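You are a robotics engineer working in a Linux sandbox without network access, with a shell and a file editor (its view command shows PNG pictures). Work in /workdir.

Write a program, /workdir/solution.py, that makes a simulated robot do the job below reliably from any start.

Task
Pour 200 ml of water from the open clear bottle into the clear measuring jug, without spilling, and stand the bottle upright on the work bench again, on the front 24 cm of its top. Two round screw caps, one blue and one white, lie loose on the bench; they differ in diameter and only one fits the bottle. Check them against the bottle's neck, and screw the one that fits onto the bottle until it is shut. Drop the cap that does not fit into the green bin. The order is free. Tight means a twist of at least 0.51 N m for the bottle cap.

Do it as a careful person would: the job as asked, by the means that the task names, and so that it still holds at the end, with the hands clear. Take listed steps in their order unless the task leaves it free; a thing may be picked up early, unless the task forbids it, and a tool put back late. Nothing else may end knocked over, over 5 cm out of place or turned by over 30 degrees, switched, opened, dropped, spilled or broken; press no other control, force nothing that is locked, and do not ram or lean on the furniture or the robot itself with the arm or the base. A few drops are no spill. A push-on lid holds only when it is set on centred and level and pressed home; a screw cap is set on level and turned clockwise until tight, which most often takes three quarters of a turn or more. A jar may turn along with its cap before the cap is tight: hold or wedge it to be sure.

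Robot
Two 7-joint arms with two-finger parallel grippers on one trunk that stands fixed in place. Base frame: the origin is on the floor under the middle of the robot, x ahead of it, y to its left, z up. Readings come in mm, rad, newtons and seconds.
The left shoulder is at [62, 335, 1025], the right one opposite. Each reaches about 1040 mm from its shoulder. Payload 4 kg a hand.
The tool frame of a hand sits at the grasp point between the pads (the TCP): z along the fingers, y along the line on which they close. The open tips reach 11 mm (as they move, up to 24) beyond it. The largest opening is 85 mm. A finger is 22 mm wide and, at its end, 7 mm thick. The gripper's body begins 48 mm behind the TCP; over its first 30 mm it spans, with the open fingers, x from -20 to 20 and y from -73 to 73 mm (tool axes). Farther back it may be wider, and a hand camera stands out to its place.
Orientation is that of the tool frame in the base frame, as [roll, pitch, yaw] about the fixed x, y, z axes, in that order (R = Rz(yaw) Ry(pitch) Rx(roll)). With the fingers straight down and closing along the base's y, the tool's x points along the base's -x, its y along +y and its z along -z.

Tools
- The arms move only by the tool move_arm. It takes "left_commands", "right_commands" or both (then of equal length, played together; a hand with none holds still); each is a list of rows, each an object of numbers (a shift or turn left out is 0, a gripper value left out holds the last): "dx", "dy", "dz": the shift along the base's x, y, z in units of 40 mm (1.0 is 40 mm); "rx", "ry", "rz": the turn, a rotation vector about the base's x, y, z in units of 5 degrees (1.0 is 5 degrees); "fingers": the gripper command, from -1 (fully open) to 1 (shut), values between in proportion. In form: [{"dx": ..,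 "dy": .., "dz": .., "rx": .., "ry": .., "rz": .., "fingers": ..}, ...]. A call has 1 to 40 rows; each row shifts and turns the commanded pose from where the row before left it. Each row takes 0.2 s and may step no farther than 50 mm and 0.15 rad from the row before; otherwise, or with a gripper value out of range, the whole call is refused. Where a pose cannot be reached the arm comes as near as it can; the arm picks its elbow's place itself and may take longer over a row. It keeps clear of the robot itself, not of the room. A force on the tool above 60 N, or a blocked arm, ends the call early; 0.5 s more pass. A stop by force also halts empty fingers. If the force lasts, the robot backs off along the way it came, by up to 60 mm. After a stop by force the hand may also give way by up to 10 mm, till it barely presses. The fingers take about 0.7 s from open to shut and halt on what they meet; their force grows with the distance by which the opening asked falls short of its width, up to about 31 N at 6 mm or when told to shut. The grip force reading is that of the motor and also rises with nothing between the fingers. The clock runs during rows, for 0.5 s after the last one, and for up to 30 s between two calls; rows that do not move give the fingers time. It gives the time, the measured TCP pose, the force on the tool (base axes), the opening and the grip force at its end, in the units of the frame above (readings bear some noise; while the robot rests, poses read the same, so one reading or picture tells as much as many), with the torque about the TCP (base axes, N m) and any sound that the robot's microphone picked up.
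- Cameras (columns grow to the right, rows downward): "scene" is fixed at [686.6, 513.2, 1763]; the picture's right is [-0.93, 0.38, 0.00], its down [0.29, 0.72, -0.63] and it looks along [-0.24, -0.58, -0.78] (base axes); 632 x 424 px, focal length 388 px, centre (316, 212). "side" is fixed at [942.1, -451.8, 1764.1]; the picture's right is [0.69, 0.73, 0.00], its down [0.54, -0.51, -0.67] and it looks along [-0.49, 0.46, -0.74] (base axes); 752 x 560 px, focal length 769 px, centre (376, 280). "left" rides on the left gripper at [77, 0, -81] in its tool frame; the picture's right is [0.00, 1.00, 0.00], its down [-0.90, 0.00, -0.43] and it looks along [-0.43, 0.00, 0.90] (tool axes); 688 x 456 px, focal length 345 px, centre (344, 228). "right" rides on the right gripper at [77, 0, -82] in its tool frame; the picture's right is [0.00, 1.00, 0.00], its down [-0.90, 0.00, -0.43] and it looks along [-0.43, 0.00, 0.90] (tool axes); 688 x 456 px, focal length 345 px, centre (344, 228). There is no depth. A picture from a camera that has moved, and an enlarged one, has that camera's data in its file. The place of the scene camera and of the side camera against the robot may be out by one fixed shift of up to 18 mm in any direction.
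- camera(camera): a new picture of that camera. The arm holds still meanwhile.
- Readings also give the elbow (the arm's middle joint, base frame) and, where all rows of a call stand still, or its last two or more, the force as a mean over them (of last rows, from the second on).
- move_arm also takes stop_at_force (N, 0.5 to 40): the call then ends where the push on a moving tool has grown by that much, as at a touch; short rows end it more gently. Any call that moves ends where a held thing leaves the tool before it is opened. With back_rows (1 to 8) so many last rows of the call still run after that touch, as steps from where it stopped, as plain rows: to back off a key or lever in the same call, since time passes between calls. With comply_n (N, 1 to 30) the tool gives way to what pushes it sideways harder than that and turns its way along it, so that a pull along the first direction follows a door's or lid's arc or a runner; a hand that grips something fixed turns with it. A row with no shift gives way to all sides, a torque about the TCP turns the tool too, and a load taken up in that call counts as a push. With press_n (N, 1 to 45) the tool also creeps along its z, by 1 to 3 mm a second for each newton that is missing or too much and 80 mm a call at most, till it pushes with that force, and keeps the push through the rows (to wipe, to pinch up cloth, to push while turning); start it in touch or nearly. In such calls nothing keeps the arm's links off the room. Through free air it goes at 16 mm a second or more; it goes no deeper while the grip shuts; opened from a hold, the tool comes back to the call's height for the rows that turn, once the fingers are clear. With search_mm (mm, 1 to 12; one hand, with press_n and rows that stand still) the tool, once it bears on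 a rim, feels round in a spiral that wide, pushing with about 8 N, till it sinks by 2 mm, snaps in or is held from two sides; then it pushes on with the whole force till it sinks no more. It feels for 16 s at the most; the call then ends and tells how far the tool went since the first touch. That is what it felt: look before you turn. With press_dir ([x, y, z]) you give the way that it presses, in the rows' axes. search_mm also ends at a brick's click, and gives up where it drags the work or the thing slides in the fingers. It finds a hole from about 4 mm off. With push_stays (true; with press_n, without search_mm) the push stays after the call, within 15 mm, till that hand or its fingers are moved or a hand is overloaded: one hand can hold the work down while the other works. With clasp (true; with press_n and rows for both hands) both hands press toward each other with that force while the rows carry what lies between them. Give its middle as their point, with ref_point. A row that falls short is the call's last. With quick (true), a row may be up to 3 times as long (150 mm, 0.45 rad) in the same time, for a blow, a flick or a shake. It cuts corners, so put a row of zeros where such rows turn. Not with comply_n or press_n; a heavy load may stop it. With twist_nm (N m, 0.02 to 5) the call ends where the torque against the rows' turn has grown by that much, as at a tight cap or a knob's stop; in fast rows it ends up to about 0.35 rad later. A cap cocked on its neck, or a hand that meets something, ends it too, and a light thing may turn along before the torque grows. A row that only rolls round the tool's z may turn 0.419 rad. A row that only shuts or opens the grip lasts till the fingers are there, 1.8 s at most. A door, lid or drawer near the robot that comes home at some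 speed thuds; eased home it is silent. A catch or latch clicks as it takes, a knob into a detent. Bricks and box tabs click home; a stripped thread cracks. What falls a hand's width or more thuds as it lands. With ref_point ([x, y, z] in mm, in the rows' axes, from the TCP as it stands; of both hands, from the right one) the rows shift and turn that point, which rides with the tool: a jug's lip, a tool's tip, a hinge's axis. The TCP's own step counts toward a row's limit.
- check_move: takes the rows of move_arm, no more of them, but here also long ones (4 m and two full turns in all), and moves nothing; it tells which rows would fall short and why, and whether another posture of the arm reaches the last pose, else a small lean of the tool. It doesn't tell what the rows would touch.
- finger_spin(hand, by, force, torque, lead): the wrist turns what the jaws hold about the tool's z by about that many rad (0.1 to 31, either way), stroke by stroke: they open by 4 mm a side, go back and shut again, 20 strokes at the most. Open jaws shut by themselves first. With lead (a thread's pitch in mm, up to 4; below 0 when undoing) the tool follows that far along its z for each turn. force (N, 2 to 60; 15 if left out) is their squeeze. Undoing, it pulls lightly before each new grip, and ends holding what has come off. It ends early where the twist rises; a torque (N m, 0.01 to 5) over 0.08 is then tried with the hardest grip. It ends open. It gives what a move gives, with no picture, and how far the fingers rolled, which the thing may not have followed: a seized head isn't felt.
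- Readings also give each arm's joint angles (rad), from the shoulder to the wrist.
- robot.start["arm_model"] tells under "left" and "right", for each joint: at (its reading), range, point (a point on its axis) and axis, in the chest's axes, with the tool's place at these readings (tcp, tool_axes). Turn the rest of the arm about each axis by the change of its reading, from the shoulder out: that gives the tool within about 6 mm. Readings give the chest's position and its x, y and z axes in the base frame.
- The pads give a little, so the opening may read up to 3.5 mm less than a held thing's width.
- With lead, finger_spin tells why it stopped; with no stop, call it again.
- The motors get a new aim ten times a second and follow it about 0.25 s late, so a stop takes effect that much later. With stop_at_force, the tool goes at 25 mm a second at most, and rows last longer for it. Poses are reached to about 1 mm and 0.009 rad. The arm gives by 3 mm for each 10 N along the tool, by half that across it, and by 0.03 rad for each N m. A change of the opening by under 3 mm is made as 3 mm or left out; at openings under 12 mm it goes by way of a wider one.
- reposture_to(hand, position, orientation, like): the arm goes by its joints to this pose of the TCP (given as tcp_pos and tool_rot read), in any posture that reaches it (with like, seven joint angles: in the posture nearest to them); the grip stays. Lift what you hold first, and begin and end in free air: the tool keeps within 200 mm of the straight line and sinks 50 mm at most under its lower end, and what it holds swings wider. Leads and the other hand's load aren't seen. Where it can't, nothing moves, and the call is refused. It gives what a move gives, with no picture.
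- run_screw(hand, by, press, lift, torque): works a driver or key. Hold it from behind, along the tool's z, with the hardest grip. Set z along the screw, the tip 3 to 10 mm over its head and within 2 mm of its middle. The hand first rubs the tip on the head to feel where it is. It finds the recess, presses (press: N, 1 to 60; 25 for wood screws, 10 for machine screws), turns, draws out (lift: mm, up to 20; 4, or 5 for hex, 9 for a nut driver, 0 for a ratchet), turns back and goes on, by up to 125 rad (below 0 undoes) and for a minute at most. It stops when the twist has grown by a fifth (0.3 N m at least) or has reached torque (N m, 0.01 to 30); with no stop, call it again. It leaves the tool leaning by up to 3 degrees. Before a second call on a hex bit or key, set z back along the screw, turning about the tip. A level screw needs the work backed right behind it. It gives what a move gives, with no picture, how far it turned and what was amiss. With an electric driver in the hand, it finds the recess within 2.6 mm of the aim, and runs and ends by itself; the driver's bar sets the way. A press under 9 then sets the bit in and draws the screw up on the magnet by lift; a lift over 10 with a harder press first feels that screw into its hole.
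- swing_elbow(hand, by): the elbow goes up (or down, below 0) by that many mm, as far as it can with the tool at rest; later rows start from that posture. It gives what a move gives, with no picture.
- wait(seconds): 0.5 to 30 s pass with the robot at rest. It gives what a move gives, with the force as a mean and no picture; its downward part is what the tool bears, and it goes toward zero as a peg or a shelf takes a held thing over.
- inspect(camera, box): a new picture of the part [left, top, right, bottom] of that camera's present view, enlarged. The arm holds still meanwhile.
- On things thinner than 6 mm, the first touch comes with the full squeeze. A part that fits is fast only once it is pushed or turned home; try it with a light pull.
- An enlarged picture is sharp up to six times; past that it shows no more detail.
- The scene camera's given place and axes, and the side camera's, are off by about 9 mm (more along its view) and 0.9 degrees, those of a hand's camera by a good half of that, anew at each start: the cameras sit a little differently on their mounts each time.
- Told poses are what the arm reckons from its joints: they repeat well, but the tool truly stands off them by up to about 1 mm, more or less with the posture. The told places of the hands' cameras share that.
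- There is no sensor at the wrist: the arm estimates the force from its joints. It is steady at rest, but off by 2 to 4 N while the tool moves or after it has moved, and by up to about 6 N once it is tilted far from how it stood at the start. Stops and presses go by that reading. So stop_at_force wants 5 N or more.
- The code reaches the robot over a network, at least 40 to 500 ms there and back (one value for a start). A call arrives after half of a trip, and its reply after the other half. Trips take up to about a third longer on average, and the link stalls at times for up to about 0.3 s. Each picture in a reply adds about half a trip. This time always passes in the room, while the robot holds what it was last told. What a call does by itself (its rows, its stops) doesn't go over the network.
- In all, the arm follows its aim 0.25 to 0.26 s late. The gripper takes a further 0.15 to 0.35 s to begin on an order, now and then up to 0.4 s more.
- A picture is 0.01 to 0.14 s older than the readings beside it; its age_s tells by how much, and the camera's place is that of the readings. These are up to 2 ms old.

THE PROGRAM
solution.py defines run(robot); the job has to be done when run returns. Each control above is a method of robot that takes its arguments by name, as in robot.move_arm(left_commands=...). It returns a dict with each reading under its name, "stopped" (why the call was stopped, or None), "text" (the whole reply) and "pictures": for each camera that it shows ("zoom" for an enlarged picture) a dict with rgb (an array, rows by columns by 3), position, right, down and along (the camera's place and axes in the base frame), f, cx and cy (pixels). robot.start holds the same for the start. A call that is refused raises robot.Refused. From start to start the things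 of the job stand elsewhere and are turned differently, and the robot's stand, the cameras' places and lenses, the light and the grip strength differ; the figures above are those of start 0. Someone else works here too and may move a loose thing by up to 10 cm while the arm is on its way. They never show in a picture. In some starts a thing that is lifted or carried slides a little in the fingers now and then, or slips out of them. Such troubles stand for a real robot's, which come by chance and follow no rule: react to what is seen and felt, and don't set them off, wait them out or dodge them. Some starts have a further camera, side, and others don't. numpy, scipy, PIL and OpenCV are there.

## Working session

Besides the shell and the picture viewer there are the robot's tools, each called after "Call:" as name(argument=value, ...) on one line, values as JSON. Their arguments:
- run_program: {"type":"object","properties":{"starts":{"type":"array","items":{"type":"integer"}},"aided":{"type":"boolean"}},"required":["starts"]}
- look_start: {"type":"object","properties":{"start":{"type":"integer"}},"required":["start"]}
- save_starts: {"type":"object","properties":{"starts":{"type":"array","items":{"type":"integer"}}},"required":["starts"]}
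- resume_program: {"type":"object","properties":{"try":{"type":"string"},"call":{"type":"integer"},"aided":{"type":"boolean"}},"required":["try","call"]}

Start 0 reads:
time_s: 0.0
left_tcp_pos: [344.9, 149.5, 1235.8]
left_tool_rot: [-3.142, -0.002, 3.14]
left_ft_force: [0.0, 0.0, 0.0]
left_ft_torque: [0.0, 0.0, 0.0]
left_grip_width: 85.2
left_finger_force: 0.1
left_joint angles: [0.476, 0.098, -0.099, 1.143, 0.01, 1.901, 2.571]
left_elbow: [99.3, 315.9, 1443.9]
right_tcp_pos: [339.3, -162.0, 1235.9]
right_tool_rot: [3.142, 0.0, 3.142]
right_ft_force: [0.0, 0.0, 0.0]
right_ft_torque: [0.0, 0.0, 0.0]
right_grip_width: 85.2
right_finger_force: 0.0
right_joint angles: [0.497, 0.068, -0.044, 1.176, 0.003, 1.897, 2.601]
right_elbow: [87.0, -321.0, 1444.8]
chest position: [-0.1, -0.0, 1024.7]
chest axes: [[1.0, -0.0004, 0.0], [0.0004, 1.0, 0.0], [0.0, 0.0, 1.0]]
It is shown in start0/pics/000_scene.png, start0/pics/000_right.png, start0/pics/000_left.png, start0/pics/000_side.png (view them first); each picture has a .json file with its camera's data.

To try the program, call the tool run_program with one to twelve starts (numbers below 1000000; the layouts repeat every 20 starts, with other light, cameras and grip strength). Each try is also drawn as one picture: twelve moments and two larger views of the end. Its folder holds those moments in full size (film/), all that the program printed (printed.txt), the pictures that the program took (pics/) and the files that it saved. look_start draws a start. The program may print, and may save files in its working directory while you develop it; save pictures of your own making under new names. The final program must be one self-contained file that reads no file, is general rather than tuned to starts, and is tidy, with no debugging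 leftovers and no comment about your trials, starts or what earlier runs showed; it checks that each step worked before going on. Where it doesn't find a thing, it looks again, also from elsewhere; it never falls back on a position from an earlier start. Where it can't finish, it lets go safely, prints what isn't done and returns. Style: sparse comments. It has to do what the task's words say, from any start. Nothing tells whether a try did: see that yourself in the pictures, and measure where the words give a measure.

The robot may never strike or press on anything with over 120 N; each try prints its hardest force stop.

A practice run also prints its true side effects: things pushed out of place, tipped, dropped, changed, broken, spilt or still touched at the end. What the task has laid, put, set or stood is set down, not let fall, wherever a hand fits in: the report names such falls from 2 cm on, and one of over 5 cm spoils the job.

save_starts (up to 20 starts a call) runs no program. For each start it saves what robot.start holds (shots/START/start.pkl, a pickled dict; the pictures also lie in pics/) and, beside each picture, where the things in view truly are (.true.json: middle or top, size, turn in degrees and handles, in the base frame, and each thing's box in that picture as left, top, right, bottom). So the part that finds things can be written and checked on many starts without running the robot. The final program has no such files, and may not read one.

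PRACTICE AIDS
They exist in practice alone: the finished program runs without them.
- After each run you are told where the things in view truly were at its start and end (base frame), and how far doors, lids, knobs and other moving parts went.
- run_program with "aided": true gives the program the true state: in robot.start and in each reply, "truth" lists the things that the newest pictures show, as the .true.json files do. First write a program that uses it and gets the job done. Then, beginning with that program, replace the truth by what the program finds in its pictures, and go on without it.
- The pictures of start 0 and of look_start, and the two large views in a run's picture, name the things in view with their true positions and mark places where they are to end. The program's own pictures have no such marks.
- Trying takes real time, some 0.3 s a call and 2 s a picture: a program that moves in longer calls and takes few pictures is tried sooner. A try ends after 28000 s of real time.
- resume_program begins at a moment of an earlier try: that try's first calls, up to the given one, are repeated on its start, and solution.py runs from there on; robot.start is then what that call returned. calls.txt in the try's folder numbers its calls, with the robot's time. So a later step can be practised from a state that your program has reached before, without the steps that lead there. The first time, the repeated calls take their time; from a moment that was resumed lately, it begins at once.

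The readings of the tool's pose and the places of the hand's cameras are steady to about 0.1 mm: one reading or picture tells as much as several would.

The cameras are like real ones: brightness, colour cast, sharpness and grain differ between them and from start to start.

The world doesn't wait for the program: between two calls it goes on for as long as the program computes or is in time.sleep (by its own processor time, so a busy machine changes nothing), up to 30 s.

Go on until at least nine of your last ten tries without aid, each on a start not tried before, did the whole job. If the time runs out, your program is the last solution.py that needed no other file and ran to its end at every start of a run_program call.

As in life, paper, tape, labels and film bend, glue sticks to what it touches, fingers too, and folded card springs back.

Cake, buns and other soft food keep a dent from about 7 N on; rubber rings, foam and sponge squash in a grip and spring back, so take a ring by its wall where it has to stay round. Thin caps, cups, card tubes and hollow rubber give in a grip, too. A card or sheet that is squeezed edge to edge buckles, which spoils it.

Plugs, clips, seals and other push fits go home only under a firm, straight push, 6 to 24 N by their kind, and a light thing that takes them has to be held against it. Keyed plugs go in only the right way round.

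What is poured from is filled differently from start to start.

```bash
cd /workdir; ls -laR . | head -50; cat start0/pics/*.json; nproc; python3 --version
```

```text
.:
total 16
drwxr-xr-x  4 agent agent 4096 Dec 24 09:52 .
drwxr-xr-x 22 root  root  4096 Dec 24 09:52 ..
drwxr-xr-x  2 agent agent 4096 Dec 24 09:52 pics
drwxr-xr-x  3 agent agent 4096 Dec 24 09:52 start0

./pics:
total 8
drwxr-xr-x 2 agent agent 4096 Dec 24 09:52 .
drwxr-xr-x 4 agent agent 4096 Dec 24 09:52 ..

./start0:
total 12
drwxr-xr-x 3 agent agent 4096 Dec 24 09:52 .
drwxr-xr-x 4 agent agent 4096 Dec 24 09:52 ..
drwxr-xr-x 2 agent agent 4096 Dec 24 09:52 pics

./start0/pics:
total 1828
drwxr-xr-x 2 agent agent   4096 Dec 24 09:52 .
drwxr-xr-x 3 agent agent   4096 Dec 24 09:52 ..
-rw-r--r-- 1 agent agent    193 Jan  1  1970 000_left.json
-rw-r--r-- 1 agent agent 447189 Jan  1  1970 000_left.png
-rw-r--r-- 1 agent agent    192 Jan  1  1970 000_right.json
-rw-r--r-- 1 agent agent 371930 Jan  1  1970 000_right.png
-rw-r--r-- 1 agent agent    196 Jan  1  1970 000_scene.json
-rw-r--r-- 1 agent agent 455269 Jan  1  1970 000_scene.png
-rw-r--r-- 1 agent agent    194 Jan  1  1970 000_side.json
-rw-r--r-- 1 agent agent 561901 Jan  1  1970 000_side.png
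{"position": [267.6, 149.4, 1316.5], "right": [0.0018, 1.0, -0.0007], "down": [0.903, -0.0012, 0.4298], "along": [0.4298, -0.0014, -0.903], "f": 344.8, "cx": 344.0, "cy": 228.0, "age_s": 0.027}{"position": [262.2, -161.9, 1316.7], "right": [-0.0, 1.0, -0.0011], "down": [0.9023, 0.0005, 0.4312], "along": [0.4312, -0.001, -0.9023], "f": 344.8, "cx": 344.0, "cy": 228.0, "age_s": 0.038}{"position": [686.6, 513.2, 1763.0], "right": [-0.9258, 0.3779, 0.0], "down": [0.2947, 0.7219, -0.6261], "along": [-0.2366, -0.5797, -0.7797], "f": 387.8, "cx": 316.0, "cy": 212.0, "age_s": 0.106}{"position": [942.1, -451.8, 1764.1], "right": [0.6881, 0.7257, 0.0], "down": [0.538, -0.5101, -0.6711], "along": [-0.487, 0.4617, -0.7414], "f": 769.3, "cx": 376.0, "cy": 280.0, "age_s": 0.065}2
Python 3.13.15
```

View /workdir/start0/pics/000_scene.png

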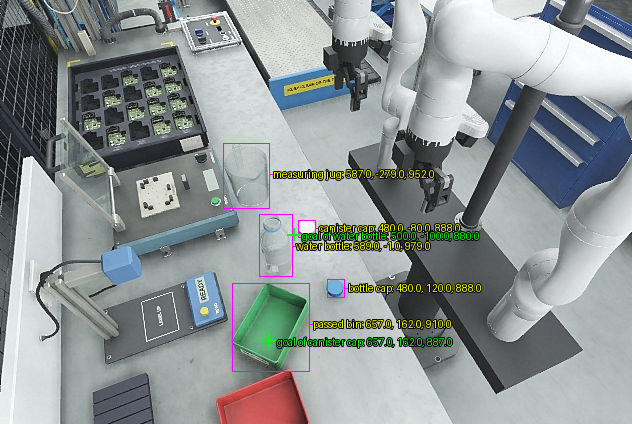

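View /workdir/start0/pics/000_side.png

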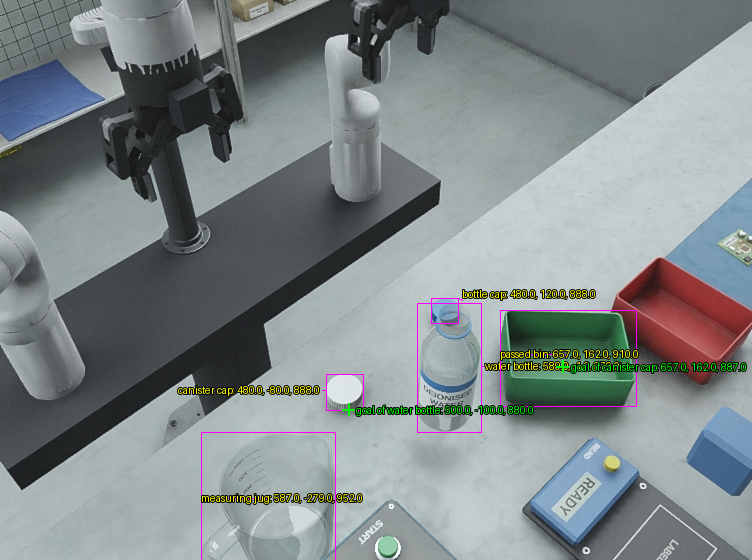

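View /workdir/start0/pics/000_left.png

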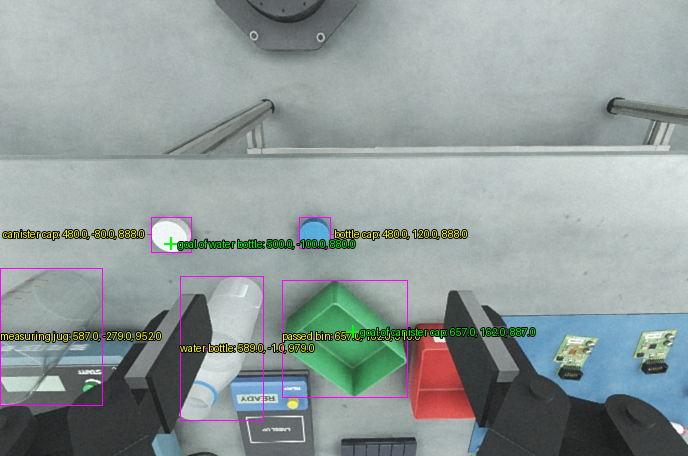

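View /workdir/start0/pics/000_right.png

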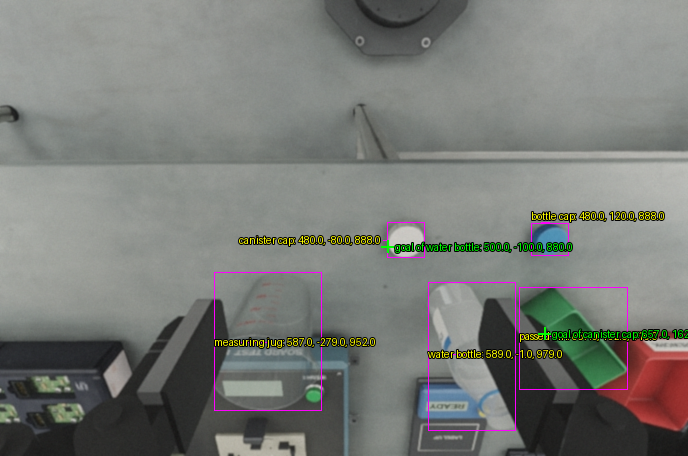

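Call:
save_starts(starts=[0,1,2,3,4,5,6,7,8,9,10,11,12,13,14,15,16,17,18,19])

```text
shots/0: start.pkl, pics/000_scene.true.json, pics/000_right.true.json, pics/000_left.true.json, pics/000_side.true.json
shots/1: start.pkl, pics/000_scene.true.json, pics/000_right.true.json, pics/000_left.true.json, pics/000_side.true.json
shots/2: start.pkl, pics/000_scene.true.json, pics/000_right.true.json, pics/000_left.true.json, pics/000_side.true.json
shots/3: start.pkl, pics/000_scene.true.json, pics/000_right.true.json, pics/000_left.true.json, pics/000_side.true.json
shots/4: start.pkl, pics/000_scene.true.json, pics/000_right.true.json, pics/000_left.true.json, pics/000_side.true.json
shots/5: start.pkl, pics/000_scene.true.json, pics/000_right.true.json, pics/000_left.true.json, pics/000_side.true.json
shots/6: start.pkl, pics/000_scene.true.json, pics/000_right.true.json, pics/000_left.true.json, pics/000_side.true.json
shots/7: start.pkl, pics/000_scene.true.json, pics/000_right.true.json, pics/000_left.true.json, pics/000_side.true.json
shots/8: start.pkl, pics/000_scene.true.json, pics/000_right.true.json, pics/000_left.true.json, pics/000_side.true.json
shots/9: start.pkl, pics/000_scene.true.json, pics/000_right.true.json, pics/000_left.true.json, pics/000_side.true.json
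shots/10: start.pkl, pics/000_scene.true.json, pics/000_right.true.json, pics/000_left.true.json, pics/000_side.true.json
shots/11: start.pkl, pics/000_scene.true.json, pics/000_right.true.json, pics/000_left.true.json, pics/000_side.true.json
shots/12: start.pkl, pics/000_scene.true.json, pics/000_right.true.json, pics/000_left.true.json, pics/000_side.true.json
shots/13: start.pkl, pics/000_scene.true.json, pics/000_right.true.json, pics/000_left.true.json, pics/000_side.true.json
shots/14: start.pkl, pics/000_scene.true.json, pics/000_right.true.json, pics/000_left.true.json, pics/000_side.true.json
shots/15: start.pkl, pics/000_scene.true.json, pics/000_right.true.json, pics/000_left.true.json, pics/000_side.true.json
shots/16: start.pkl, pics/000_scene.true.json, pics/000_right.true.json, pics/000_left.true.json, pics/000_side.true.json
shots/17: start.pkl, pics/000_scene.true.json, pics/000_right.true.json, pics/000_left.true.json, pics/000_side.true.json
shots/18: start.pkl, pics/000_scene.true.json, pics/000_right.true.json, pics/000_left.true.json, pics/000_side.true.json
shots/19: start.pkl, pics/000_scene.true.json, pics/000_right.true.json, pics/000_left.true.json, pics/000_side.true.json
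```

```bash
cd /workdir; ls shots/0 shots/0/pics shots/1/pics; cat shots/0/pics/000_scene.true.json; echo; python3 -c "
import pickle
s=pickle.load(open('shots/0/start.pkl','rb'))
for k,v in s.items():
    if k=='pictures':
        for c,p in v.items(): print(c,{a:(b if a!='rgb' else b.shape) for a,b in p.items()})
    else: print(k,repr(v))
"
```

```text
shots/0:
pics
start.pkl

shots/0/pics:
000_left.json
000_left.png
000_left.true.json
000_right.json
000_right.png
000_right.true.json
000_scene.json
000_scene.png
000_scene.true.json
000_side.json
000_side.png
000_side.true.json

shots/1/pics:
000_left.json
000_left.png
000_left.true.json
000_right.json
000_right.png
000_right.true.json
000_scene.json
000_scene.png
000_scene.true.json
000_side.json
000_side.png
000_side.true.json
{"time_s": 0.0, "things": [{"name": "water bottle", "centre": [589.0, -1.0, 979.0], "size": [72.0, 72.0, 198.0], "yaw": 41.0, "tilt": 0, "foot_top_z": [880.0, 1078.0], "box": [259, 214, 292, 276]}, {"name": "measuring jug", "centre": [587.0, -279.0, 952.0], "size": [173.0, 120.0, 145.0], "yaw": -86.0, "tilt": 0, "foot_top_z": [880.0, 1025.0], "handles": [[593.0, -359.0, 960.0]], "box": [223, 143, 269, 208]}, {"name": "bench front edge", "top": [500.0, -100.0, 880.0], "size": [230.0, 2000.0], "yaw": 180.0}, {"name": "canister cap", "centre": [480.0, -80.0, 888.0], "size": [48.0, 48.0, 16.0], "yaw": 180.0, "tilt": 0, "foot_top_z": [880.0, 896.0], "box": [298, 220, 315, 237]}, {"name": "passed bin", "centre": [657.0, 162.0, 910.0], "size": [160.0, 115.0, 60.0], "yaw": 44.0, "tilt": 0, "foot_top_z": [880.0, 940.0], "box": [232, 283, 309, 371]}, {"name": "bottle cap", "centre": [480.0, 120.0, 888.0], "size": [42.0, 42.0, 16.0], "yaw": 180.0, "tilt": 0, "foot_top_z": [880.0, 896.0], "box": [327, 279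, 344, 297]}]}
stopped None
text 'time_s: 0.0\nleft_tcp_pos: [344.9, 149.5, 1235.8]\nleft_tool_rot: [-3.142, -0.002, 3.14]\nleft_ft_force: [0.0, 0.0, 0.0]\nleft_ft_torque: [0.0, 0.0, 0.0]\nleft_grip_width: 85.2\nleft_finger_force: 0.1\nleft_joint angles: [0.476, 0.098, -0.099, 1.143, 0.01, 1.901, 2.571]\nleft_elbow: [99.3, 315.9, 1443.9]\nright_tcp_pos: [339.3, -162.0, 1235.9]\nright_tool_rot: [3.142, 0.0, 3.142]\nright_ft_force: [0.0, 0.0, 0.0]\nright_ft_torque: [0.0, 0.0, 0.0]\nright_grip_width: 85.2\nright_finger_force: 0.0\nright_joint angles: [0.497, 0.068, -0.044, 1.176, 0.003, 1.897, 2.601]\nright_elbow: [87.0, -321.0, 1444.8]\nchest position: [-0.1, -0.0, 1024.7]\nchest axes: [[1.0, -0.0004, 0.0], [0.0004, 1.0, 0.0], [0.0, 0.0, 1.0]]'
time_s 0.0
left_tcp_pos [344.9, 149.5, 1235.8]
left_tool_rot [-3.142, -0.002, 3.14]
left_ft_force [0.0, 0.0, 0.0]
left_ft_torque [0.0, 0.0, 0.0]
left_grip_width 85.2
left_finger_force 0.1
left_joint angles [0.476, 0.098, -0.099, 1.143, 0.01, 1.901, 2.571]
left_elbow [99.3, 315.9, 1443.9]
right_tcp_pos [339.3, -162.0, 1235.9]
right_tool_rot [3.142, 0.0, 3.142]
right_ft_force [0.0, 0.0, 0.0]
right_ft_torque [0.0, 0.0, 0.0]
right_grip_width 85.2
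right_finger_force 0.0
right_joint angles [0.497, 0.068, -0.044, 1.176, 0.003, 1.897, 2.601]
right_elbow [87.0, -321.0, 1444.8]
chest position [-0.1, -0.0, 1024.7]
chest axes [[1.0, -0.0004, 0.0], [0.0004, 1.0, 0.0], [0.0, 0.0, 1.0]]
scene {'position': array([ 686.6,  513.2, 1763. ]), 'right': array([-0.9258,  0.3779,  0.    ]), 'down': array([ 0.2947,  0.7219, -0.6261]), 'along': array([-0.2366, -0.5797, -0.7797]), 'f': 387.8, 'cx': 316.0, 'cy': 212.0, 'age_s': 0.106, 'rgb': (424, 632, 3)}
right {'position': array([ 262.2, -161.9, 1316.7]), 'right': array([-0.    ,  1.    , -0.0011]), 'down': array([9.023e-01, 5.000e-04, 4.312e-01]), 'along': array([ 0.4312, -0.001 , -0.9023]), 'f': 344.8, 'cx': 344.0, 'cy': 228.0, 'age_s': 0.038, 'rgb': (456, 688, 3)}
left {'position': array([ 267.6,  149.4, 1316.5]), 'right': array([ 1.8e-03,  1.0e+00, -7.0e-04]), 'down': array([ 0.903 , -0.0012,  0.4298]), 'along': array([ 0.4298, -0.0014, -0.903 ]), 'f': 344.8, 'cx': 344.0, 'cy': 228.0, 'age_s': 0.027, 'rgb': (456, 688, 3)}
side {'position': array([ 942.1, -451.8, 1764.1]), 'right': array([0.6881, 0.7257, 0.    ]), 'down': array([ 0.538 , -0.5101, -0.6711]), 'along': array([-0.487 ,  0.4617, -0.7414]), 'f': 769.3, 'cx': 376.0, 'cy': 280.0, 'age_s': 0.065, 'rgb': (560, 752, 3)}
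arm_model {'left': {'at': [0.47647, 0.09861, -0.09931, 1.14389, 0.01012, 1.90066, 2.57104], 'range': [[-3.05433, 3.05433], [-2.19911, 2.19911], [-3.05433, 3.05433], [0.03491, 2.53073], [-3.05433, 3.05433], [-2.04204, 2.04204], [-3.05433, 3.05433]], 'point': [[60.0, 330.0, -128.4], [62.5, 334.8, 0.0], [83.8, 330.9, 209.4], [98.7, 316.1, 418.8], [261.1, 204.0, 486.1], [345.3, 149.6, 520.4], [345.1, 149.5, 352.9]], 'axis': [[0.0, 0.0, -1.0], [0.4587, 0.8886, 0.0], [0.0874, -0.0451, 0.9951], [0.544, 0.839, -0.0097], [0.7958, -0.5123, 0.3229], [0.5413, 0.8408, -0.0001], [-0.0009, 0.0005, -1.0]], 'slides': [False, False, False, False, False, False, False], 'tcp': [344.9, 149.6, 210.9], 'tool_axes': [[-1.0, 0.0014, 0.0009], [0.0014, 1.0, 0.0005], [-0.0009, 0.0005, -1.0]]}, 'right': {'at': [0.49777, 0.06807, -0.04433, 1.176, 0.00332, 1.89717, 2.60124], 'range': [[-3.05433, 3.05433], [-2.19911, 2.19911], [-3.05433, 3.05433], [0.03491, 2.53073], [-3.05433, 3.05433], [-2.04204, 2.04204], [-3.05433, 3.05433]], 'point': [[60.0, -330.0, -128.4], [62.6, -334.7, 0.0], [78.2, -333.5, 209.9], [87.5, -321.2, 419.8], [253.4, -214.1, 486.7], [339.3, -162.3, 520.7], [339.3, -162.1, 353.3]], 'axis': [[0.0, 0.0, 1.0], [-0.4775, 0.8787, 0.0], [-0.0598, -0.0325, -0.9977], [-0.5158, 0.8567, 0.003], [-0.8119, -0.4877, -0.321], [-0.5149, 0.8573, -0.0001], [-0.0004, -0.0002, 1.0]], 'slides': [False, False, False, False, False, False, False], 'tcp': [339.4, -162.1, 211.2], 'tool_axes': [[-1.0, -0.0005, -0.0004], [-0.0005, 1.0, 0.0002], [0.0004, 0.0002, -1.0]]}}
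```

```bash
cd /workdir; python3 -c "
import json,glob,pickle
for i in range(20):
    s=pickle.load(open(f'shots/{i}/start.pkl','rb'))
    print('==',i,list(s['pictures']),s['left_tcp_pos'],s['right_tcp_pos'], s['pictures']['scene']['position'], s['pictures'].get('side',{}).get('position'))
    seen={}
    for f in glob.glob(f'shots/{i}/pics/*.true.json'):
        d=json.load(open(f))
        for t in (d if isinstance(d,list) else d.get('things',d)):
            seen[t['name']]={k:v for k,v in t.items() if k not in('box','name')}
    for k in sorted(seen): print('  ',k,seen[k])
"
```

```text
== 0 ['scene', 'right', 'left', 'side'] [344.9, 149.5, 1235.8] [339.3, -162.0, 1235.9] [ 686.6  513.2 1763. ] [ 942.1 -451.8 1764.1]
   bench front edge {'top': [500.0, -100.0, 880.0], 'size': [230.0, 2000.0], 'yaw': 180.0}
   bottle cap {'centre': [480.0, 120.0, 888.0], 'size': [42.0, 42.0, 16.0], 'yaw': 180.0, 'tilt': 0, 'foot_top_z': [880.0, 896.0]}
   canister cap {'centre': [480.0, -80.0, 888.0], 'size': [48.0, 48.0, 16.0], 'yaw': 180.0, 'tilt': 0, 'foot_top_z': [880.0, 896.0]}
   measuring jug {'centre': [587.0, -279.0, 952.0], 'size': [173.0, 120.0, 145.0], 'yaw': -86.0, 'tilt': 0, 'foot_top_z': [880.0, 1025.0], 'handles': [[593.0, -359.0, 960.0]]}
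   passed bin {'centre': [657.0, 162.0, 910.0], 'size': [160.0, 115.0, 60.0], 'yaw': 44.0, 'tilt': 0, 'foot_top_z': [880.0, 940.0]}
   water bottle {'centre': [589.0, -1.0, 979.0], 'size': [72.0, 72.0, 198.0], 'yaw': 41.0, 'tilt': 0, 'foot_top_z': [880.0, 1078.0]}
== 1 ['scene', 'right', 'left', 'side'] [353.1, 130.4, 1236.1] [326.5, -186.8, 1236.2] [ 953.7 -832.  2044.1] [ 951.6  358.4 1783.2]
   bench front edge {'top': [550.0, -150.0, 880.0], 'size': [230.0, 2000.0], 'yaw': 180.0}
   bottle cap {'centre': [530.0, 70.0, 888.0], 'size': [42.0, 42.0, 16.0], 'yaw': 180.0, 'tilt': 0, 'foot_top_z': [880.0, 896.0]}
   canister cap {'centre': [530.0, -130.0, 888.0], 'size': [48.0, 48.0, 16.0], 'yaw': 180.0, 'tilt': 0, 'foot_top_z': [880.0, 896.0]}
   measuring jug {'centre': [614.0, -323.0, 952.0], 'size': [173.0, 120.0, 145.0], 'yaw': 165.0, 'tilt': 0, 'foot_top_z': [880.0, 1025.0], 'handles': [[536.0, -302.0, 960.0]]}
   passed bin {'centre': [780.0, 150.0, 910.0], 'size': [160.0, 115.0, 60.0], 'yaw': 180.0, 'tilt': 0, 'foot_top_z': [880.0, 940.0]}
   water bottle {'centre': [642.0, -76.0, 979.0], 'size': [72.0, 72.0, 198.0], 'yaw': 180.0, 'tilt': 0, 'foot_top_z': [880.0, 1078.0]}
== 2 ['scene', 'right', 'left', 'side'] [354.8, 126.0, 1235.6] [354.5, -126.1, 1235.9] [ 664.7  673.6 1627.8] [1210.5 -489.1 2007.8]
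   bench front edge {'top': [500.0, -100.0, 880.0], 'size': [230.0, 2000.0], 'yaw': 180.0}
   bottle cap {'centre': [480.0, 120.0, 888.0], 'size': [42.0, 42.0, 16.0], 'yaw': 180.0, 'tilt': 0, 'foot_top_z': [880.0, 896.0]}
   canister cap {'centre': [480.0, -80.0, 888.0], 'size': [48.0, 48.0, 16.0], 'yaw': 180.0, 'tilt': 0, 'foot_top_z': [880.0, 896.0]}
   green start button {'centre': [695.0, -210.0, 961.0], 'handles': [[695.0, -210.0, 966.0]], 'moves': 'slides', 'axis': [0.0, 0.0, -1.0], 'now': -0.0, 'shut_open': [0.0, 4.0]}
   measuring jug {'centre': [558.0, -213.0, 952.0], 'size': [173.0, 120.0, 145.0], 'yaw': 11.0, 'tilt': 0, 'foot_top_z': [880.0, 1025.0], 'handles': [[637.0, -197.0, 960.0]]}
   passed bin {'centre': [730.0, 200.0, 910.0], 'size': [160.0, 115.0, 60.0], 'yaw': 180.0, 'tilt': 0, 'foot_top_z': [880.0, 940.0]}
   water bottle {'centre': [585.0, 54.0, 979.0], 'size': [72.0, 72.0, 198.0], 'yaw': 40.0, 'tilt': 0, 'foot_top_z': [880.0, 1078.0]}
== 3 ['scene', 'right', 'left', 'side'] [341.3, 158.1, 1236.1] [347.3, -143.0, 1236.0] [ 227.2 -702.7 1632.4] [ 992.2 -559.1 1634. ]
   bench front edge {'top': [500.0, -100.0, 880.0], 'size': [230.0, 2000.0], 'yaw': 180.0}
   bottle cap {'centre': [480.0, 120.0, 888.0], 'size': [42.0, 42.0, 16.0], 'yaw': 180.0, 'tilt': 0, 'foot_top_z': [880.0, 896.0]}
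   canister cap {'centre': [480.0, -80.0, 888.0], 'size': [48.0, 48.0, 16.0], 'yaw': 180.0, 'tilt': 0, 'foot_top_z': [880.0, 896.0]}
   green start button {'centre': [695.0, -210.0, 961.0], 'handles': [[695.0, -210.0, 966.0]], 'moves': 'slides', 'axis': [0.0, 0.0, -1.0], 'now': -0.0, 'shut_open': [0.0, 4.0]}
   measuring jug {'centre': [540.0, -243.0, 952.0], 'size': [173.0, 120.0, 145.0], 'yaw': 63.0, 'tilt': 0, 'foot_top_z': [880.0, 1025.0], 'handles': [[577.0, -171.0, 960.0]]}
   passed bin {'centre': [680.0, 139.0, 910.0], 'size': [160.0, 115.0, 60.0], 'yaw': -153.0, 'tilt': 0, 'foot_top_z': [880.0, 940.0]}
   water bottle {'centre': [492.0, 12.0, 979.0], 'size': [72.0, 72.0, 198.0], 'yaw': 112.0, 'tilt': 0, 'foot_top_z': [880.0, 1078.0]}
== 4 ['scene', 'right', 'left', 'side'] [356.5, 121.5, 1236.1] [343.4, -153.7, 1236.4] [ 789.4  561.  1676.9] [ 746.2 -718.2 1692.2]
   bench front edge {'top': [500.0, -100.0, 880.0], 'size': [230.0, 2000.0], 'yaw': 180.0}
   bottle cap {'centre': [480.0, 120.0, 888.0], 'size': [42.0, 42.0, 16.0], 'yaw': 180.0, 'tilt': 0, 'foot_top_z': [880.0, 896.0]}
   canister cap {'centre': [480.0, -80.0, 888.0], 'size': [48.0, 48.0, 16.0], 'yaw': 180.0, 'tilt': 0, 'foot_top_z': [880.0, 896.0]}
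   green start button {'centre': [695.0, -210.0, 961.0], 'handles': [[695.0, -210.0, 966.0]], 'moves': 'slides', 'axis': [0.0, 0.0, -1.0], 'now': -0.0, 'shut_open': [0.0, 4.0]}
   measuring jug {'centre': [581.0, -302.0, 952.0], 'size': [173.0, 120.0, 145.0], 'yaw': -74.0, 'tilt': 0, 'foot_top_z': [880.0, 1025.0], 'handles': [[603.0, -379.0, 960.0]]}
   passed bin {'centre': [693.0, 186.0, 910.0], 'size': [160.0, 115.0, 60.0], 'yaw': 176.0, 'tilt': 0, 'foot_top_z': [880.0, 940.0]}
   water bottle {'centre': [569.0, -88.0, 979.0], 'size': [72.0, 72.0, 198.0], 'yaw': -80.0, 'tilt': 0, 'foot_top_z': [880.0, 1078.0]}
== 5 ['scene', 'right', 'left', 'side'] [341.8, 158.2, 1235.9] [339.9, -161.4, 1236.1] [ 637.8 -783.3 1553.6] [1001.3  623.6 1552.1]
   bench front edge {'top': [500.0, -50.0, 880.0], 'size': [230.0, 2000.0], 'yaw': 180.0}
   bottle cap {'centre': [480.0, 170.0, 888.0], 'size': [42.0, 42.0, 16.0], 'yaw': 180.0, 'tilt': 0, 'foot_top_z': [880.0, 896.0]}
   canister cap {'centre': [480.0, -30.0, 888.0], 'size': [48.0, 48.0, 16.0], 'yaw': 180.0, 'tilt': 0, 'foot_top_z': [880.0, 896.0]}
   green start button {'centre': [695.0, -160.0, 961.0], 'handles': [[695.0, -160.0, 966.0]], 'moves': 'slides', 'axis': [0.0, 0.0, -1.0], 'now': -0.0, 'shut_open': [0.0, 4.0]}
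   measuring jug {'centre': [589.0, -228.0, 952.0], 'size': [173.0, 120.0, 145.0], 'yaw': 88.0, 'tilt': 0, 'foot_top_z': [880.0, 1025.0], 'handles': [[591.0, -147.0, 960.0]]}
   passed bin {'centre': [731.0, 215.0, 910.0], 'size': [160.0, 115.0, 60.0], 'yaw': -150.0, 'tilt': 0, 'foot_top_z': [880.0, 940.0]}
   water bottle {'centre': [600.0, -8.0, 979.0], 'size': [72.0, 72.0, 198.0], 'yaw': -122.0, 'tilt': 0, 'foot_top_z': [880.0, 1078.0]}
== 6 ['scene', 'right', 'left', 'side'] [351.9, 132.6, 1261.4] [344.4, -153.0, 1235.5] [ 722.   596.4 1701.8] [ 805.5 -614.4 1739.6]
   bench front edge {'top': [500.0, -100.0, 880.0], 'size': [230.0, 2000.0], 'yaw': 180.0}
   bottle cap {'centre': [480.0, 120.0, 888.0], 'size': [42.0, 42.0, 16.0], 'yaw': 180.0, 'tilt': 0, 'foot_top_z': [880.0, 896.0]}
   canister cap {'centre': [480.0, -80.0, 888.0], 'size': [48.0, 48.0, 16.0], 'yaw': 180.0, 'tilt': 0, 'foot_top_z': [880.0, 896.0]}
   green start button {'centre': [695.0, -210.0, 961.0], 'handles': [[695.0, -210.0, 966.0]], 'moves': 'slides', 'axis': [0.0, 0.0, -1.0], 'now': -0.0, 'shut_open': [0.0, 4.0]}
   measuring jug {'centre': [559.0, -263.0, 952.0], 'size': [173.0, 120.0, 145.0], 'yaw': 95.0, 'tilt': 0, 'foot_top_z': [880.0, 1025.0], 'handles': [[552.0, -183.0, 960.0]]}
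   passed bin {'centre': [703.0, 172.0, 910.0], 'size': [160.0, 115.0, 60.0], 'yaw': 35.0, 'tilt': 0, 'foot_top_z': [880.0, 940.0]}
   water bottle {'centre': [584.0, -74.0, 979.0], 'size': [72.0, 72.0, 198.0], 'yaw': 177.0, 'tilt': 0, 'foot_top_z': [880.0, 1078.0]}
== 7 ['scene', 'right', 'left', 'side'] [339.6, 159.5, 1236.0] [356.0, -120.8, 1236.3] [ 699.2 -488.4 1808.7] [ 940.7  389.5 1762.5]
   bench front edge {'top': [500.0, -100.0, 880.0], 'size': [230.0, 2000.0], 'yaw': 180.0}
   bottle cap {'centre': [480.0, 120.0, 888.0], 'size': [42.0, 42.0, 16.0], 'yaw': 180.0, 'tilt': 0, 'foot_top_z': [880.0, 896.0]}
   canister cap {'centre': [480.0, -80.0, 888.0], 'size': [48.0, 48.0, 16.0], 'yaw': 180.0, 'tilt': 0, 'foot_top_z': [880.0, 896.0]}
   green start button {'centre': [695.0, -210.0, 961.0], 'handles': [[695.0, -210.0, 966.0]], 'moves': 'slides', 'axis': [0.0, 0.0, -1.0], 'now': -0.0, 'shut_open': [0.0, 4.0]}
   measuring jug {'centre': [545.0, -200.0, 952.0], 'size': [173.0, 120.0, 145.0], 'yaw': 180.0, 'tilt': 0, 'foot_top_z': [880.0, 1025.0], 'handles': [[465.0, -200.0, 960.0]]}
   passed bin {'centre': [730.0, 200.0, 910.0], 'size': [160.0, 115.0, 60.0], 'yaw': 180.0, 'tilt': 0, 'foot_top_z': [880.0, 940.0]}
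   water bottle {'centre': [603.0, 61.0, 979.0], 'size': [72.0, 72.0, 198.0], 'yaw': -133.0, 'tilt': 0, 'foot_top_z': [880.0, 1078.0]}
== 8 ['scene', 'right', 'left', 'side'] [359.1, 112.2, 1236.3] [320.0, -197.4, 1236.0] [ 860.  -733.3 1598.7] [ 668.9  545.1 1673.5]
   bench front edge {'top': [500.0, -150.0, 880.0], 'size': [230.0, 2000.0], 'yaw': 180.0}
   bottle cap {'centre': [480.0, 70.0, 888.0], 'size': [42.0, 42.0, 16.0], 'yaw': 180.0, 'tilt': 0, 'foot_top_z': [880.0, 896.0]}
   canister cap {'centre': [480.0, -130.0, 888.0], 'size': [48.0, 48.0, 16.0], 'yaw': 180.0, 'tilt': 0, 'foot_top_z': [880.0, 896.0]}
   measuring jug {'centre': [580.0, -299.0, 952.0], 'size': [173.0, 120.0, 145.0], 'yaw': 61.0, 'tilt': 0, 'foot_top_z': [880.0, 1025.0], 'handles': [[619.0, -229.0, 960.0]]}
   passed bin {'centre': [691.0, 106.0, 910.0], 'size': [160.0, 115.0, 60.0], 'yaw': 79.0, 'tilt': 0, 'foot_top_z': [880.0, 940.0]}
   water bottle {'centre': [557.0, -32.0, 979.0], 'size': [72.0, 72.0, 198.0], 'yaw': -93.0, 'tilt': 0, 'foot_top_z': [880.0, 1078.0]}
== 9 ['scene', 'right', 'left', 'side'] [354.6, 125.8, 1236.0] [317.8, -201.9, 1236.3] [ 964.3  477.4 1593.6] [ 953.2 -429.1 1742.4]
   bench front edge {'top': [550.0, -100.0, 880.0], 'size': [230.0, 2000.0], 'yaw': 180.0}
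   bottle cap {'centre': [530.0, 120.0, 888.0], 'size': [42.0, 42.0, 16.0], 'yaw': 180.0, 'tilt': 0, 'foot_top_z': [880.0, 896.0]}
   canister cap {'centre': [530.0, -80.0, 888.0], 'size': [48.0, 48.0, 16.0], 'yaw': 180.0, 'tilt': 0, 'foot_top_z': [880.0, 896.0]}
   measuring jug {'centre': [578.0, -277.0, 952.0], 'size': [173.0, 120.0, 145.0], 'yaw': 171.0, 'tilt': 0, 'foot_top_z': [880.0, 1025.0], 'handles': [[499.0, -265.0, 960.0]]}
   passed bin {'centre': [684.0, 149.0, 910.0], 'size': [160.0, 115.0, 60.0], 'yaw': -86.0, 'tilt': 0, 'foot_top_z': [880.0, 940.0]}
   water bottle {'centre': [621.0, -65.0, 979.0], 'size': [72.0, 72.0, 198.0], 'yaw': 66.0, 'tilt': 0, 'foot_top_z': [880.0, 1078.0]}
== 10 ['scene', 'right', 'left', 'side'] [364.3, 93.2, 1236.1] [306.4, -218.2, 1235.6] [  809.7 -1024.   1848.1] [ 761.   554.2 1641.3]
   bench front edge {'top': [450.0, -150.0, 880.0], 'size': [230.0, 2000.0], 'yaw': -180.0}
   bottle cap {'centre': [430.0, 70.0, 888.0], 'size': [42.0, 42.0, 16.0], 'yaw': -180.0, 'tilt': 0, 'foot_top_z': [880.0, 896.0]}
   canister cap {'centre': [430.0, -130.0, 888.0], 'size': [48.0, 48.0, 16.0], 'yaw': -180.0, 'tilt': 0, 'foot_top_z': [880.0, 896.0]}
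   green start button {'centre': [645.0, -260.0, 961.0], 'handles': [[645.0, -260.0, 966.0]], 'moves': 'slides', 'axis': [0.0, 0.0, -1.0], 'now': -0.0, 'shut_open': [0.0, 4.0]}
   measuring jug {'centre': [512.0, -298.0, 952.0], 'size': [173.0, 120.0, 145.0], 'yaw': -149.0, 'tilt': 0, 'foot_top_z': [880.0, 1025.0], 'handles': [[443.0, -340.0, 960.0]]}
   passed bin {'centre': [649.0, 117.0, 910.0], 'size': [160.0, 115.0, 60.0], 'yaw': -147.0, 'tilt': 0, 'foot_top_z': [880.0, 940.0]}
   water bottle {'centre': [524.0, -120.0, 979.0], 'size': [72.0, 72.0, 198.0], 'yaw': 114.0, 'tilt': 0, 'foot_top_z': [880.0, 1078.0]}
== 11 ['scene', 'right', 'left', 'side'] [371.7, 61.3, 1235.7] [335.3, -169.6, 1236.3] [ 883.9  486.5 1684. ] [ 708.9 -847.5 1685.3]
   bench front edge {'top': [500.0, -150.0, 880.0], 'size': [230.0, 2000.0], 'yaw': 180.0}
   bottle cap {'centre': [480.0, 70.0, 888.0], 'size': [42.0, 42.0, 16.0], 'yaw': 180.0, 'tilt': 0, 'foot_top_z': [880.0, 896.0]}
   canister cap {'centre': [480.0, -130.0, 888.0], 'size': [48.0, 48.0, 16.0], 'yaw': 180.0, 'tilt': 0, 'foot_top_z': [880.0, 896.0]}
   measuring jug {'centre': [562.0, -393.0, 952.0], 'size': [173.0, 120.0, 145.0], 'yaw': 131.0, 'tilt': 0, 'foot_top_z': [880.0, 1025.0], 'handles': [[509.0, -333.0, 960.0]]}
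   passed bin {'centre': [730.0, 150.0, 910.0], 'size': [160.0, 115.0, 60.0], 'yaw': 180.0, 'tilt': 0, 'foot_top_z': [880.0, 940.0]}
   water bottle {'centre': [564.0, -97.0, 979.0], 'size': [72.0, 72.0, 198.0], 'yaw': 173.0, 'tilt': 0, 'foot_top_z': [880.0, 1078.0]}
== 12 ['scene', 'right', 'left', 'side'] [331.5, 178.5, 1257.5] [340.5, -160.8, 1235.9] [ 591.1  532.6 1790.2] [ 931.5 -331.8 1791.4]
   bench front edge {'top': [500.0, -50.0, 880.0], 'size': [230.0, 2000.0], 'yaw': 180.0}
   bottle cap {'centre': [480.0, 170.0, 888.0], 'size': [42.0, 42.0, 16.0], 'yaw': 180.0, 'tilt': 0, 'foot_top_z': [880.0, 896.0]}
   canister cap {'centre': [480.0, -30.0, 888.0], 'size': [48.0, 48.0, 16.0], 'yaw': 180.0, 'tilt': 0, 'foot_top_z': [880.0, 896.0]}
   green start button {'centre': [695.0, -160.0, 961.0], 'handles': [[695.0, -160.0, 966.0]], 'moves': 'slides', 'axis': [0.0, 0.0, -1.0], 'now': -0.0, 'shut_open': [0.0, 4.0]}
   measuring jug {'centre': [562.0, -228.0, 952.0], 'size': [173.0, 120.0, 145.0], 'yaw': 133.0, 'tilt': 0, 'foot_top_z': [880.0, 1025.0], 'handles': [[507.0, -169.0, 960.0]]}
   passed bin {'centre': [646.0, 215.0, 910.0], 'size': [160.0, 115.0, 60.0], 'yaw': -101.0, 'tilt': 0, 'foot_top_z': [880.0, 940.0]}
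   water bottle {'centre': [597.0, 1.0, 979.0], 'size': [72.0, 72.0, 198.0], 'yaw': 28.0, 'tilt': 0, 'foot_top_z': [880.0, 1078.0]}
== 13 ['scene', 'right', 'left', 'side'] [327.1, 186.0, 1268.5] [348.8, -140.9, 1236.3] [ 519.6 -685.3 1657.7] [ 877.4 1245.  2109.6]
   bench front edge {'top': [450.0, -50.0, 880.0], 'size': [230.0, 2000.0], 'yaw': 180.0}
   bottle cap {'centre': [430.0, 170.0, 888.0], 'size': [42.0, 42.0, 16.0], 'yaw': 180.0, 'tilt': 0, 'foot_top_z': [880.0, 896.0]}
   canister cap {'centre': [430.0, -30.0, 888.0], 'size': [48.0, 48.0, 16.0], 'yaw': 180.0, 'tilt': 0, 'foot_top_z': [880.0, 896.0]}
   green start button {'centre': [645.0, -160.0, 961.0], 'handles': [[645.0, -160.0, 966.0]], 'moves': 'slides', 'axis': [0.0, 0.0, -1.0], 'now': -0.0, 'shut_open': [0.0, 4.0]}
   measuring jug {'centre': [518.0, -191.0, 952.0], 'size': [173.0, 120.0, 145.0], 'yaw': 25.0, 'tilt': 0, 'foot_top_z': [880.0, 1025.0], 'handles': [[591.0, -156.0, 960.0]]}
   passed bin {'centre': [680.0, 250.0, 910.0], 'size': [160.0, 115.0, 60.0], 'yaw': 180.0, 'tilt': 0, 'foot_top_z': [880.0, 940.0]}
   tester power switch {'centre': [647.0, -340.0, 966.0], 'handles': [[647.0, -340.0, 973.0]], 'moves': 'turns', 'axis': [0.0, 0.0, -1.0], 'pivot': [647.0, -340.0, 955.0], 'now': 0.0, 'shut_open': [0.0, 90.0]}
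   water bottle {'centre': [536.0, 73.0, 979.0], 'size': [72.0, 72.0, 198.0], 'yaw': -93.0, 'tilt': 0, 'foot_top_z': [880.0, 1078.0]}
== 14 ['scene', 'right', 'left', 'side'] [357.5, 116.5, 1235.9] [333.6, -174.5, 1235.9] [1062.2 -457.1 1719.3] [ 980.4  646.7 2021.7]
   bench front edge {'top': [500.0, -100.0, 880.0], 'size': [230.0, 2000.0], 'yaw': 180.0}
   bottle cap {'centre': [480.0, 120.0, 888.0], 'size': [42.0, 42.0, 16.0], 'yaw': 180.0, 'tilt': 0, 'foot_top_z': [880.0, 896.0]}
   canister cap {'centre': [480.0, -80.0, 888.0], 'size': [48.0, 48.0, 16.0], 'yaw': 180.0, 'tilt': 0, 'foot_top_z': [880.0, 896.0]}
   measuring jug {'centre': [559.0, -324.0, 952.0], 'size': [173.0, 120.0, 145.0], 'yaw': 123.0, 'tilt': 0, 'foot_top_z': [880.0, 1025.0], 'handles': [[515.0, -257.0, 960.0]]}
   passed bin {'centre': [667.0, 168.0, 910.0], 'size': [160.0, 115.0, 60.0], 'yaw': 47.0, 'tilt': 0, 'foot_top_z': [880.0, 940.0]}
   water bottle {'centre': [584.0, -20.0, 979.0], 'size': [72.0, 72.0, 198.0], 'yaw': 95.0, 'tilt': 0, 'foot_top_z': [880.0, 1078.0]}
== 15 ['scene', 'right', 'left', 'side'] [345.4, 149.6, 1235.8] [357.4, -116.0, 1236.1] [ 716.1 -678.7 1650.1] [ 791.8  603.5 1649.2]
   bench front edge {'top': [500.0, -50.0, 880.0], 'size': [230.0, 2000.0], 'yaw': 180.0}
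   bottle cap {'centre': [480.0, 170.0, 888.0], 'size': [42.0, 42.0, 16.0], 'yaw': 180.0, 'tilt': 0, 'foot_top_z': [880.0, 896.0]}
   canister cap {'centre': [480.0, -30.0, 888.0], 'size': [48.0, 48.0, 16.0], 'yaw': 180.0, 'tilt': 0, 'foot_top_z': [880.0, 896.0]}
   green start button {'centre': [695.0, -160.0, 961.0], 'handles': [[695.0, -160.0, 966.0]], 'moves': 'slides', 'axis': [0.0, 0.0, -1.0], 'now': -0.0, 'shut_open': [0.0, 4.0]}
   measuring jug {'centre': [577.0, -226.0, 952.0], 'size': [173.0, 120.0, 145.0], 'yaw': 119.0, 'tilt': 0, 'foot_top_z': [880.0, 1025.0], 'handles': [[538.0, -156.0, 960.0]]}
   passed bin {'centre': [654.0, 204.0, 910.0], 'size': [160.0, 115.0, 60.0], 'yaw': -159.0, 'tilt': 0, 'foot_top_z': [880.0, 940.0]}
   water bottle {'centre': [571.0, -32.0, 979.0], 'size': [72.0, 72.0, 198.0], 'yaw': 180.0, 'tilt': 0, 'foot_top_z': [880.0, 1078.0]}
== 16 ['scene', 'right', 'left', 'side'] [343.5, 154.1, 1236.3] [320.9, -195.7, 1235.0] [ 774.4  461.7 1820.3] [ 767.4 -614.7 1821.8]
   bench front edge {'top': [500.0, -100.0, 880.0], 'size': [230.0, 2000.0], 'yaw': 180.0}
   bottle cap {'centre': [480.0, 120.0, 888.0], 'size': [42.0, 42.0, 16.0], 'yaw': 180.0, 'tilt': 0, 'foot_top_z': [880.0, 896.0]}
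   canister cap {'centre': [480.0, -80.0, 888.0], 'size': [48.0, 48.0, 16.0], 'yaw': 180.0, 'tilt': 0, 'foot_top_z': [880.0, 896.0]}
   measuring jug {'centre': [566.0, -296.0, 952.0], 'size': [173.0, 120.0, 145.0], 'yaw': -159.0, 'tilt': 0, 'foot_top_z': [880.0, 1025.0], 'handles': [[491.0, -325.0, 960.0]]}
   passed bin {'centre': [786.0, 170.0, 910.0], 'size': [160.0, 115.0, 60.0], 'yaw': 177.0, 'tilt': 0, 'foot_top_z': [880.0, 940.0]}
   water bottle {'centre': [566.0, -26.0, 979.0], 'size': [72.0, 72.0, 198.0], 'yaw': 22.0, 'tilt': 0, 'foot_top_z': [880.0, 1078.0]}
== 17 ['scene', 'right', 'left', 'side'] [353.0, 129.7, 1236.0] [311.1, -211.1, 1236.1] [1037.5   51.9 1760.2] [ 714.9 -898.4 2018.2]
   bench front edge {'top': [500.0, -150.0, 880.0], 'size': [230.0, 2000.0], 'yaw': 180.0}
   bottle cap {'centre': [480.0, 70.0, 888.0], 'size': [42.0, 42.0, 16.0], 'yaw': 180.0, 'tilt': 0, 'foot_top_z': [880.0, 896.0]}
   canister cap {'centre': [480.0, -130.0, 888.0], 'size': [48.0, 48.0, 16.0], 'yaw': 180.0, 'tilt': 0, 'foot_top_z': [880.0, 896.0]}
   measuring jug {'centre': [562.0, -341.0, 952.0], 'size': [173.0, 120.0, 145.0], 'yaw': -13.0, 'tilt': 0, 'foot_top_z': [880.0, 1025.0], 'handles': [[641.0, -359.0, 960.0]]}
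   passed bin {'centre': [633.0, 107.0, 910.0], 'size': [160.0, 115.0, 60.0], 'yaw': 21.0, 'tilt': 0, 'foot_top_z': [880.0, 940.0]}
   water bottle {'centre': [546.0, -45.0, 979.0], 'size': [72.0, 72.0, 198.0], 'yaw': -94.0, 'tilt': 0, 'foot_top_z': [880.0, 1078.0]}
== 18 ['scene', 'right', 'left', 'side'] [335.5, 169.7, 1235.7] [343.1, -154.2, 1236.0] [ 956.  -603.4 1605.2] [ 849.6  604.2 1603.2]
   bench front edge {'top': [500.0, -50.0, 880.0], 'size': [230.0, 2000.0], 'yaw': 180.0}
   bottle cap {'centre': [480.0, 170.0, 888.0], 'size': [42.0, 42.0, 16.0], 'yaw': 180.0, 'tilt': 0, 'foot_top_z': [880.0, 896.0]}
   canister cap {'centre': [480.0, -30.0, 888.0], 'size': [48.0, 48.0, 16.0], 'yaw': 180.0, 'tilt': 0, 'foot_top_z': [880.0, 896.0]}
   green start button {'centre': [695.0, -160.0, 961.0], 'handles': [[695.0, -160.0, 966.0]], 'moves': 'slides', 'axis': [0.0, 0.0, -1.0], 'now': -0.0, 'shut_open': [0.0, 4.0]}
   measuring jug {'centre': [557.0, -264.0, 952.0], 'size': [173.0, 120.0, 145.0], 'yaw': -10.0, 'tilt': 0, 'foot_top_z': [880.0, 1025.0], 'handles': [[637.0, -277.0, 960.0]]}
   passed bin {'centre': [674.0, 174.0, 910.0], 'size': [160.0, 115.0, 60.0], 'yaw': 32.0, 'tilt': 0, 'foot_top_z': [880.0, 940.0]}
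   water bottle {'centre': [561.0, -7.0, 979.0], 'size': [72.0, 72.0, 198.0], 'yaw': -79.0, 'tilt': 0, 'foot_top_z': [880.0, 1078.0]}
== 19 ['scene', 'right', 'left', 'side'] [347.8, 142.9, 1235.9] [320.5, -196.5, 1236.1] [ 785.4 -639.5 1695.1] [ 677.   576.4 1694.3]
   bench front edge {'top': [500.0, -100.0, 880.0], 'size': [230.0, 2000.0], 'yaw': 180.0}
   bottle cap {'centre': [480.0, 120.0, 888.0], 'size': [42.0, 42.0, 16.0], 'yaw': 180.0, 'tilt': 0, 'foot_top_z': [880.0, 896.0]}
   canister cap {'centre': [480.0, -80.0, 888.0], 'size': [48.0, 48.0, 16.0], 'yaw': 180.0, 'tilt': 0, 'foot_top_z': [880.0, 896.0]}
   measuring jug {'centre': [573.0, -274.0, 952.0], 'size': [173.0, 120.0, 145.0], 'yaw': 35.0, 'tilt': 0, 'foot_top_z': [880.0, 1025.0], 'handles': [[639.0, -227.0, 960.0]]}
   passed bin {'centre': [670.0, 182.0, 910.0], 'size': [160.0, 115.0, 60.0], 'yaw': -92.0, 'tilt': 0, 'foot_top_z': [880.0, 940.0]}
   water bottle {'centre': [577.0, -38.0, 979.0], 'size': [72.0, 72.0, 198.0], 'yaw': -25.0, 'tilt': 0, 'foot_top_z': [880.0, 1078.0]}
```

```bash
cd /workdir; mkdir -p tmp; cat > tmp/mont.py <<'E'
import sys
from PIL import Image, ImageDraw
def mont(files,out,cols=3,w=None,crop=None,labels=None):
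    ims=[Image.open(f).convert('RGB') if isinstance(f,str) else f for f in files]
    if crop: ims=[i.crop(crop) for i in ims]
    if w: ims=[i.resize((w,int(i.height*w/i.width)),Image.LANCZOS) for i in ims]
    W=max(i.width for i in ims);H=max(i.height for i in ims)
    rows=(len(ims)+cols-1)//cols
    M=Image.new('RGB',(W*cols,H*rows))
    d=ImageDraw.Draw(M)
    for k,i in enumerate(ims):
        M.paste(i,((k%cols)*W,(k//cols)*H))
        t=labels[k] if labels else (files[k][-30:] if isinstance(files[k],str) else str(k))
        d.text(((k%cols)*W+3,(k//cols)*H+3),t,fill=(255,0,0))
    M.save(out)
if __name__=='__main__':
    mont(sys.argv[4:],sys.argv[1],int(sys.argv[2]),int(sys.argv[3]) or None)
E
python3 tmp/mont.py tmp/m1.png 3 0 shots/{1,2,3,4,5,6,7,8,9}/pics/000_scene.png; python3 tmp/mont.py tmp/m2.png 3 0 shots/{1,2,3,4,5,6,7,8,9}/pics/000_right.png
```

```text
(no output)
```

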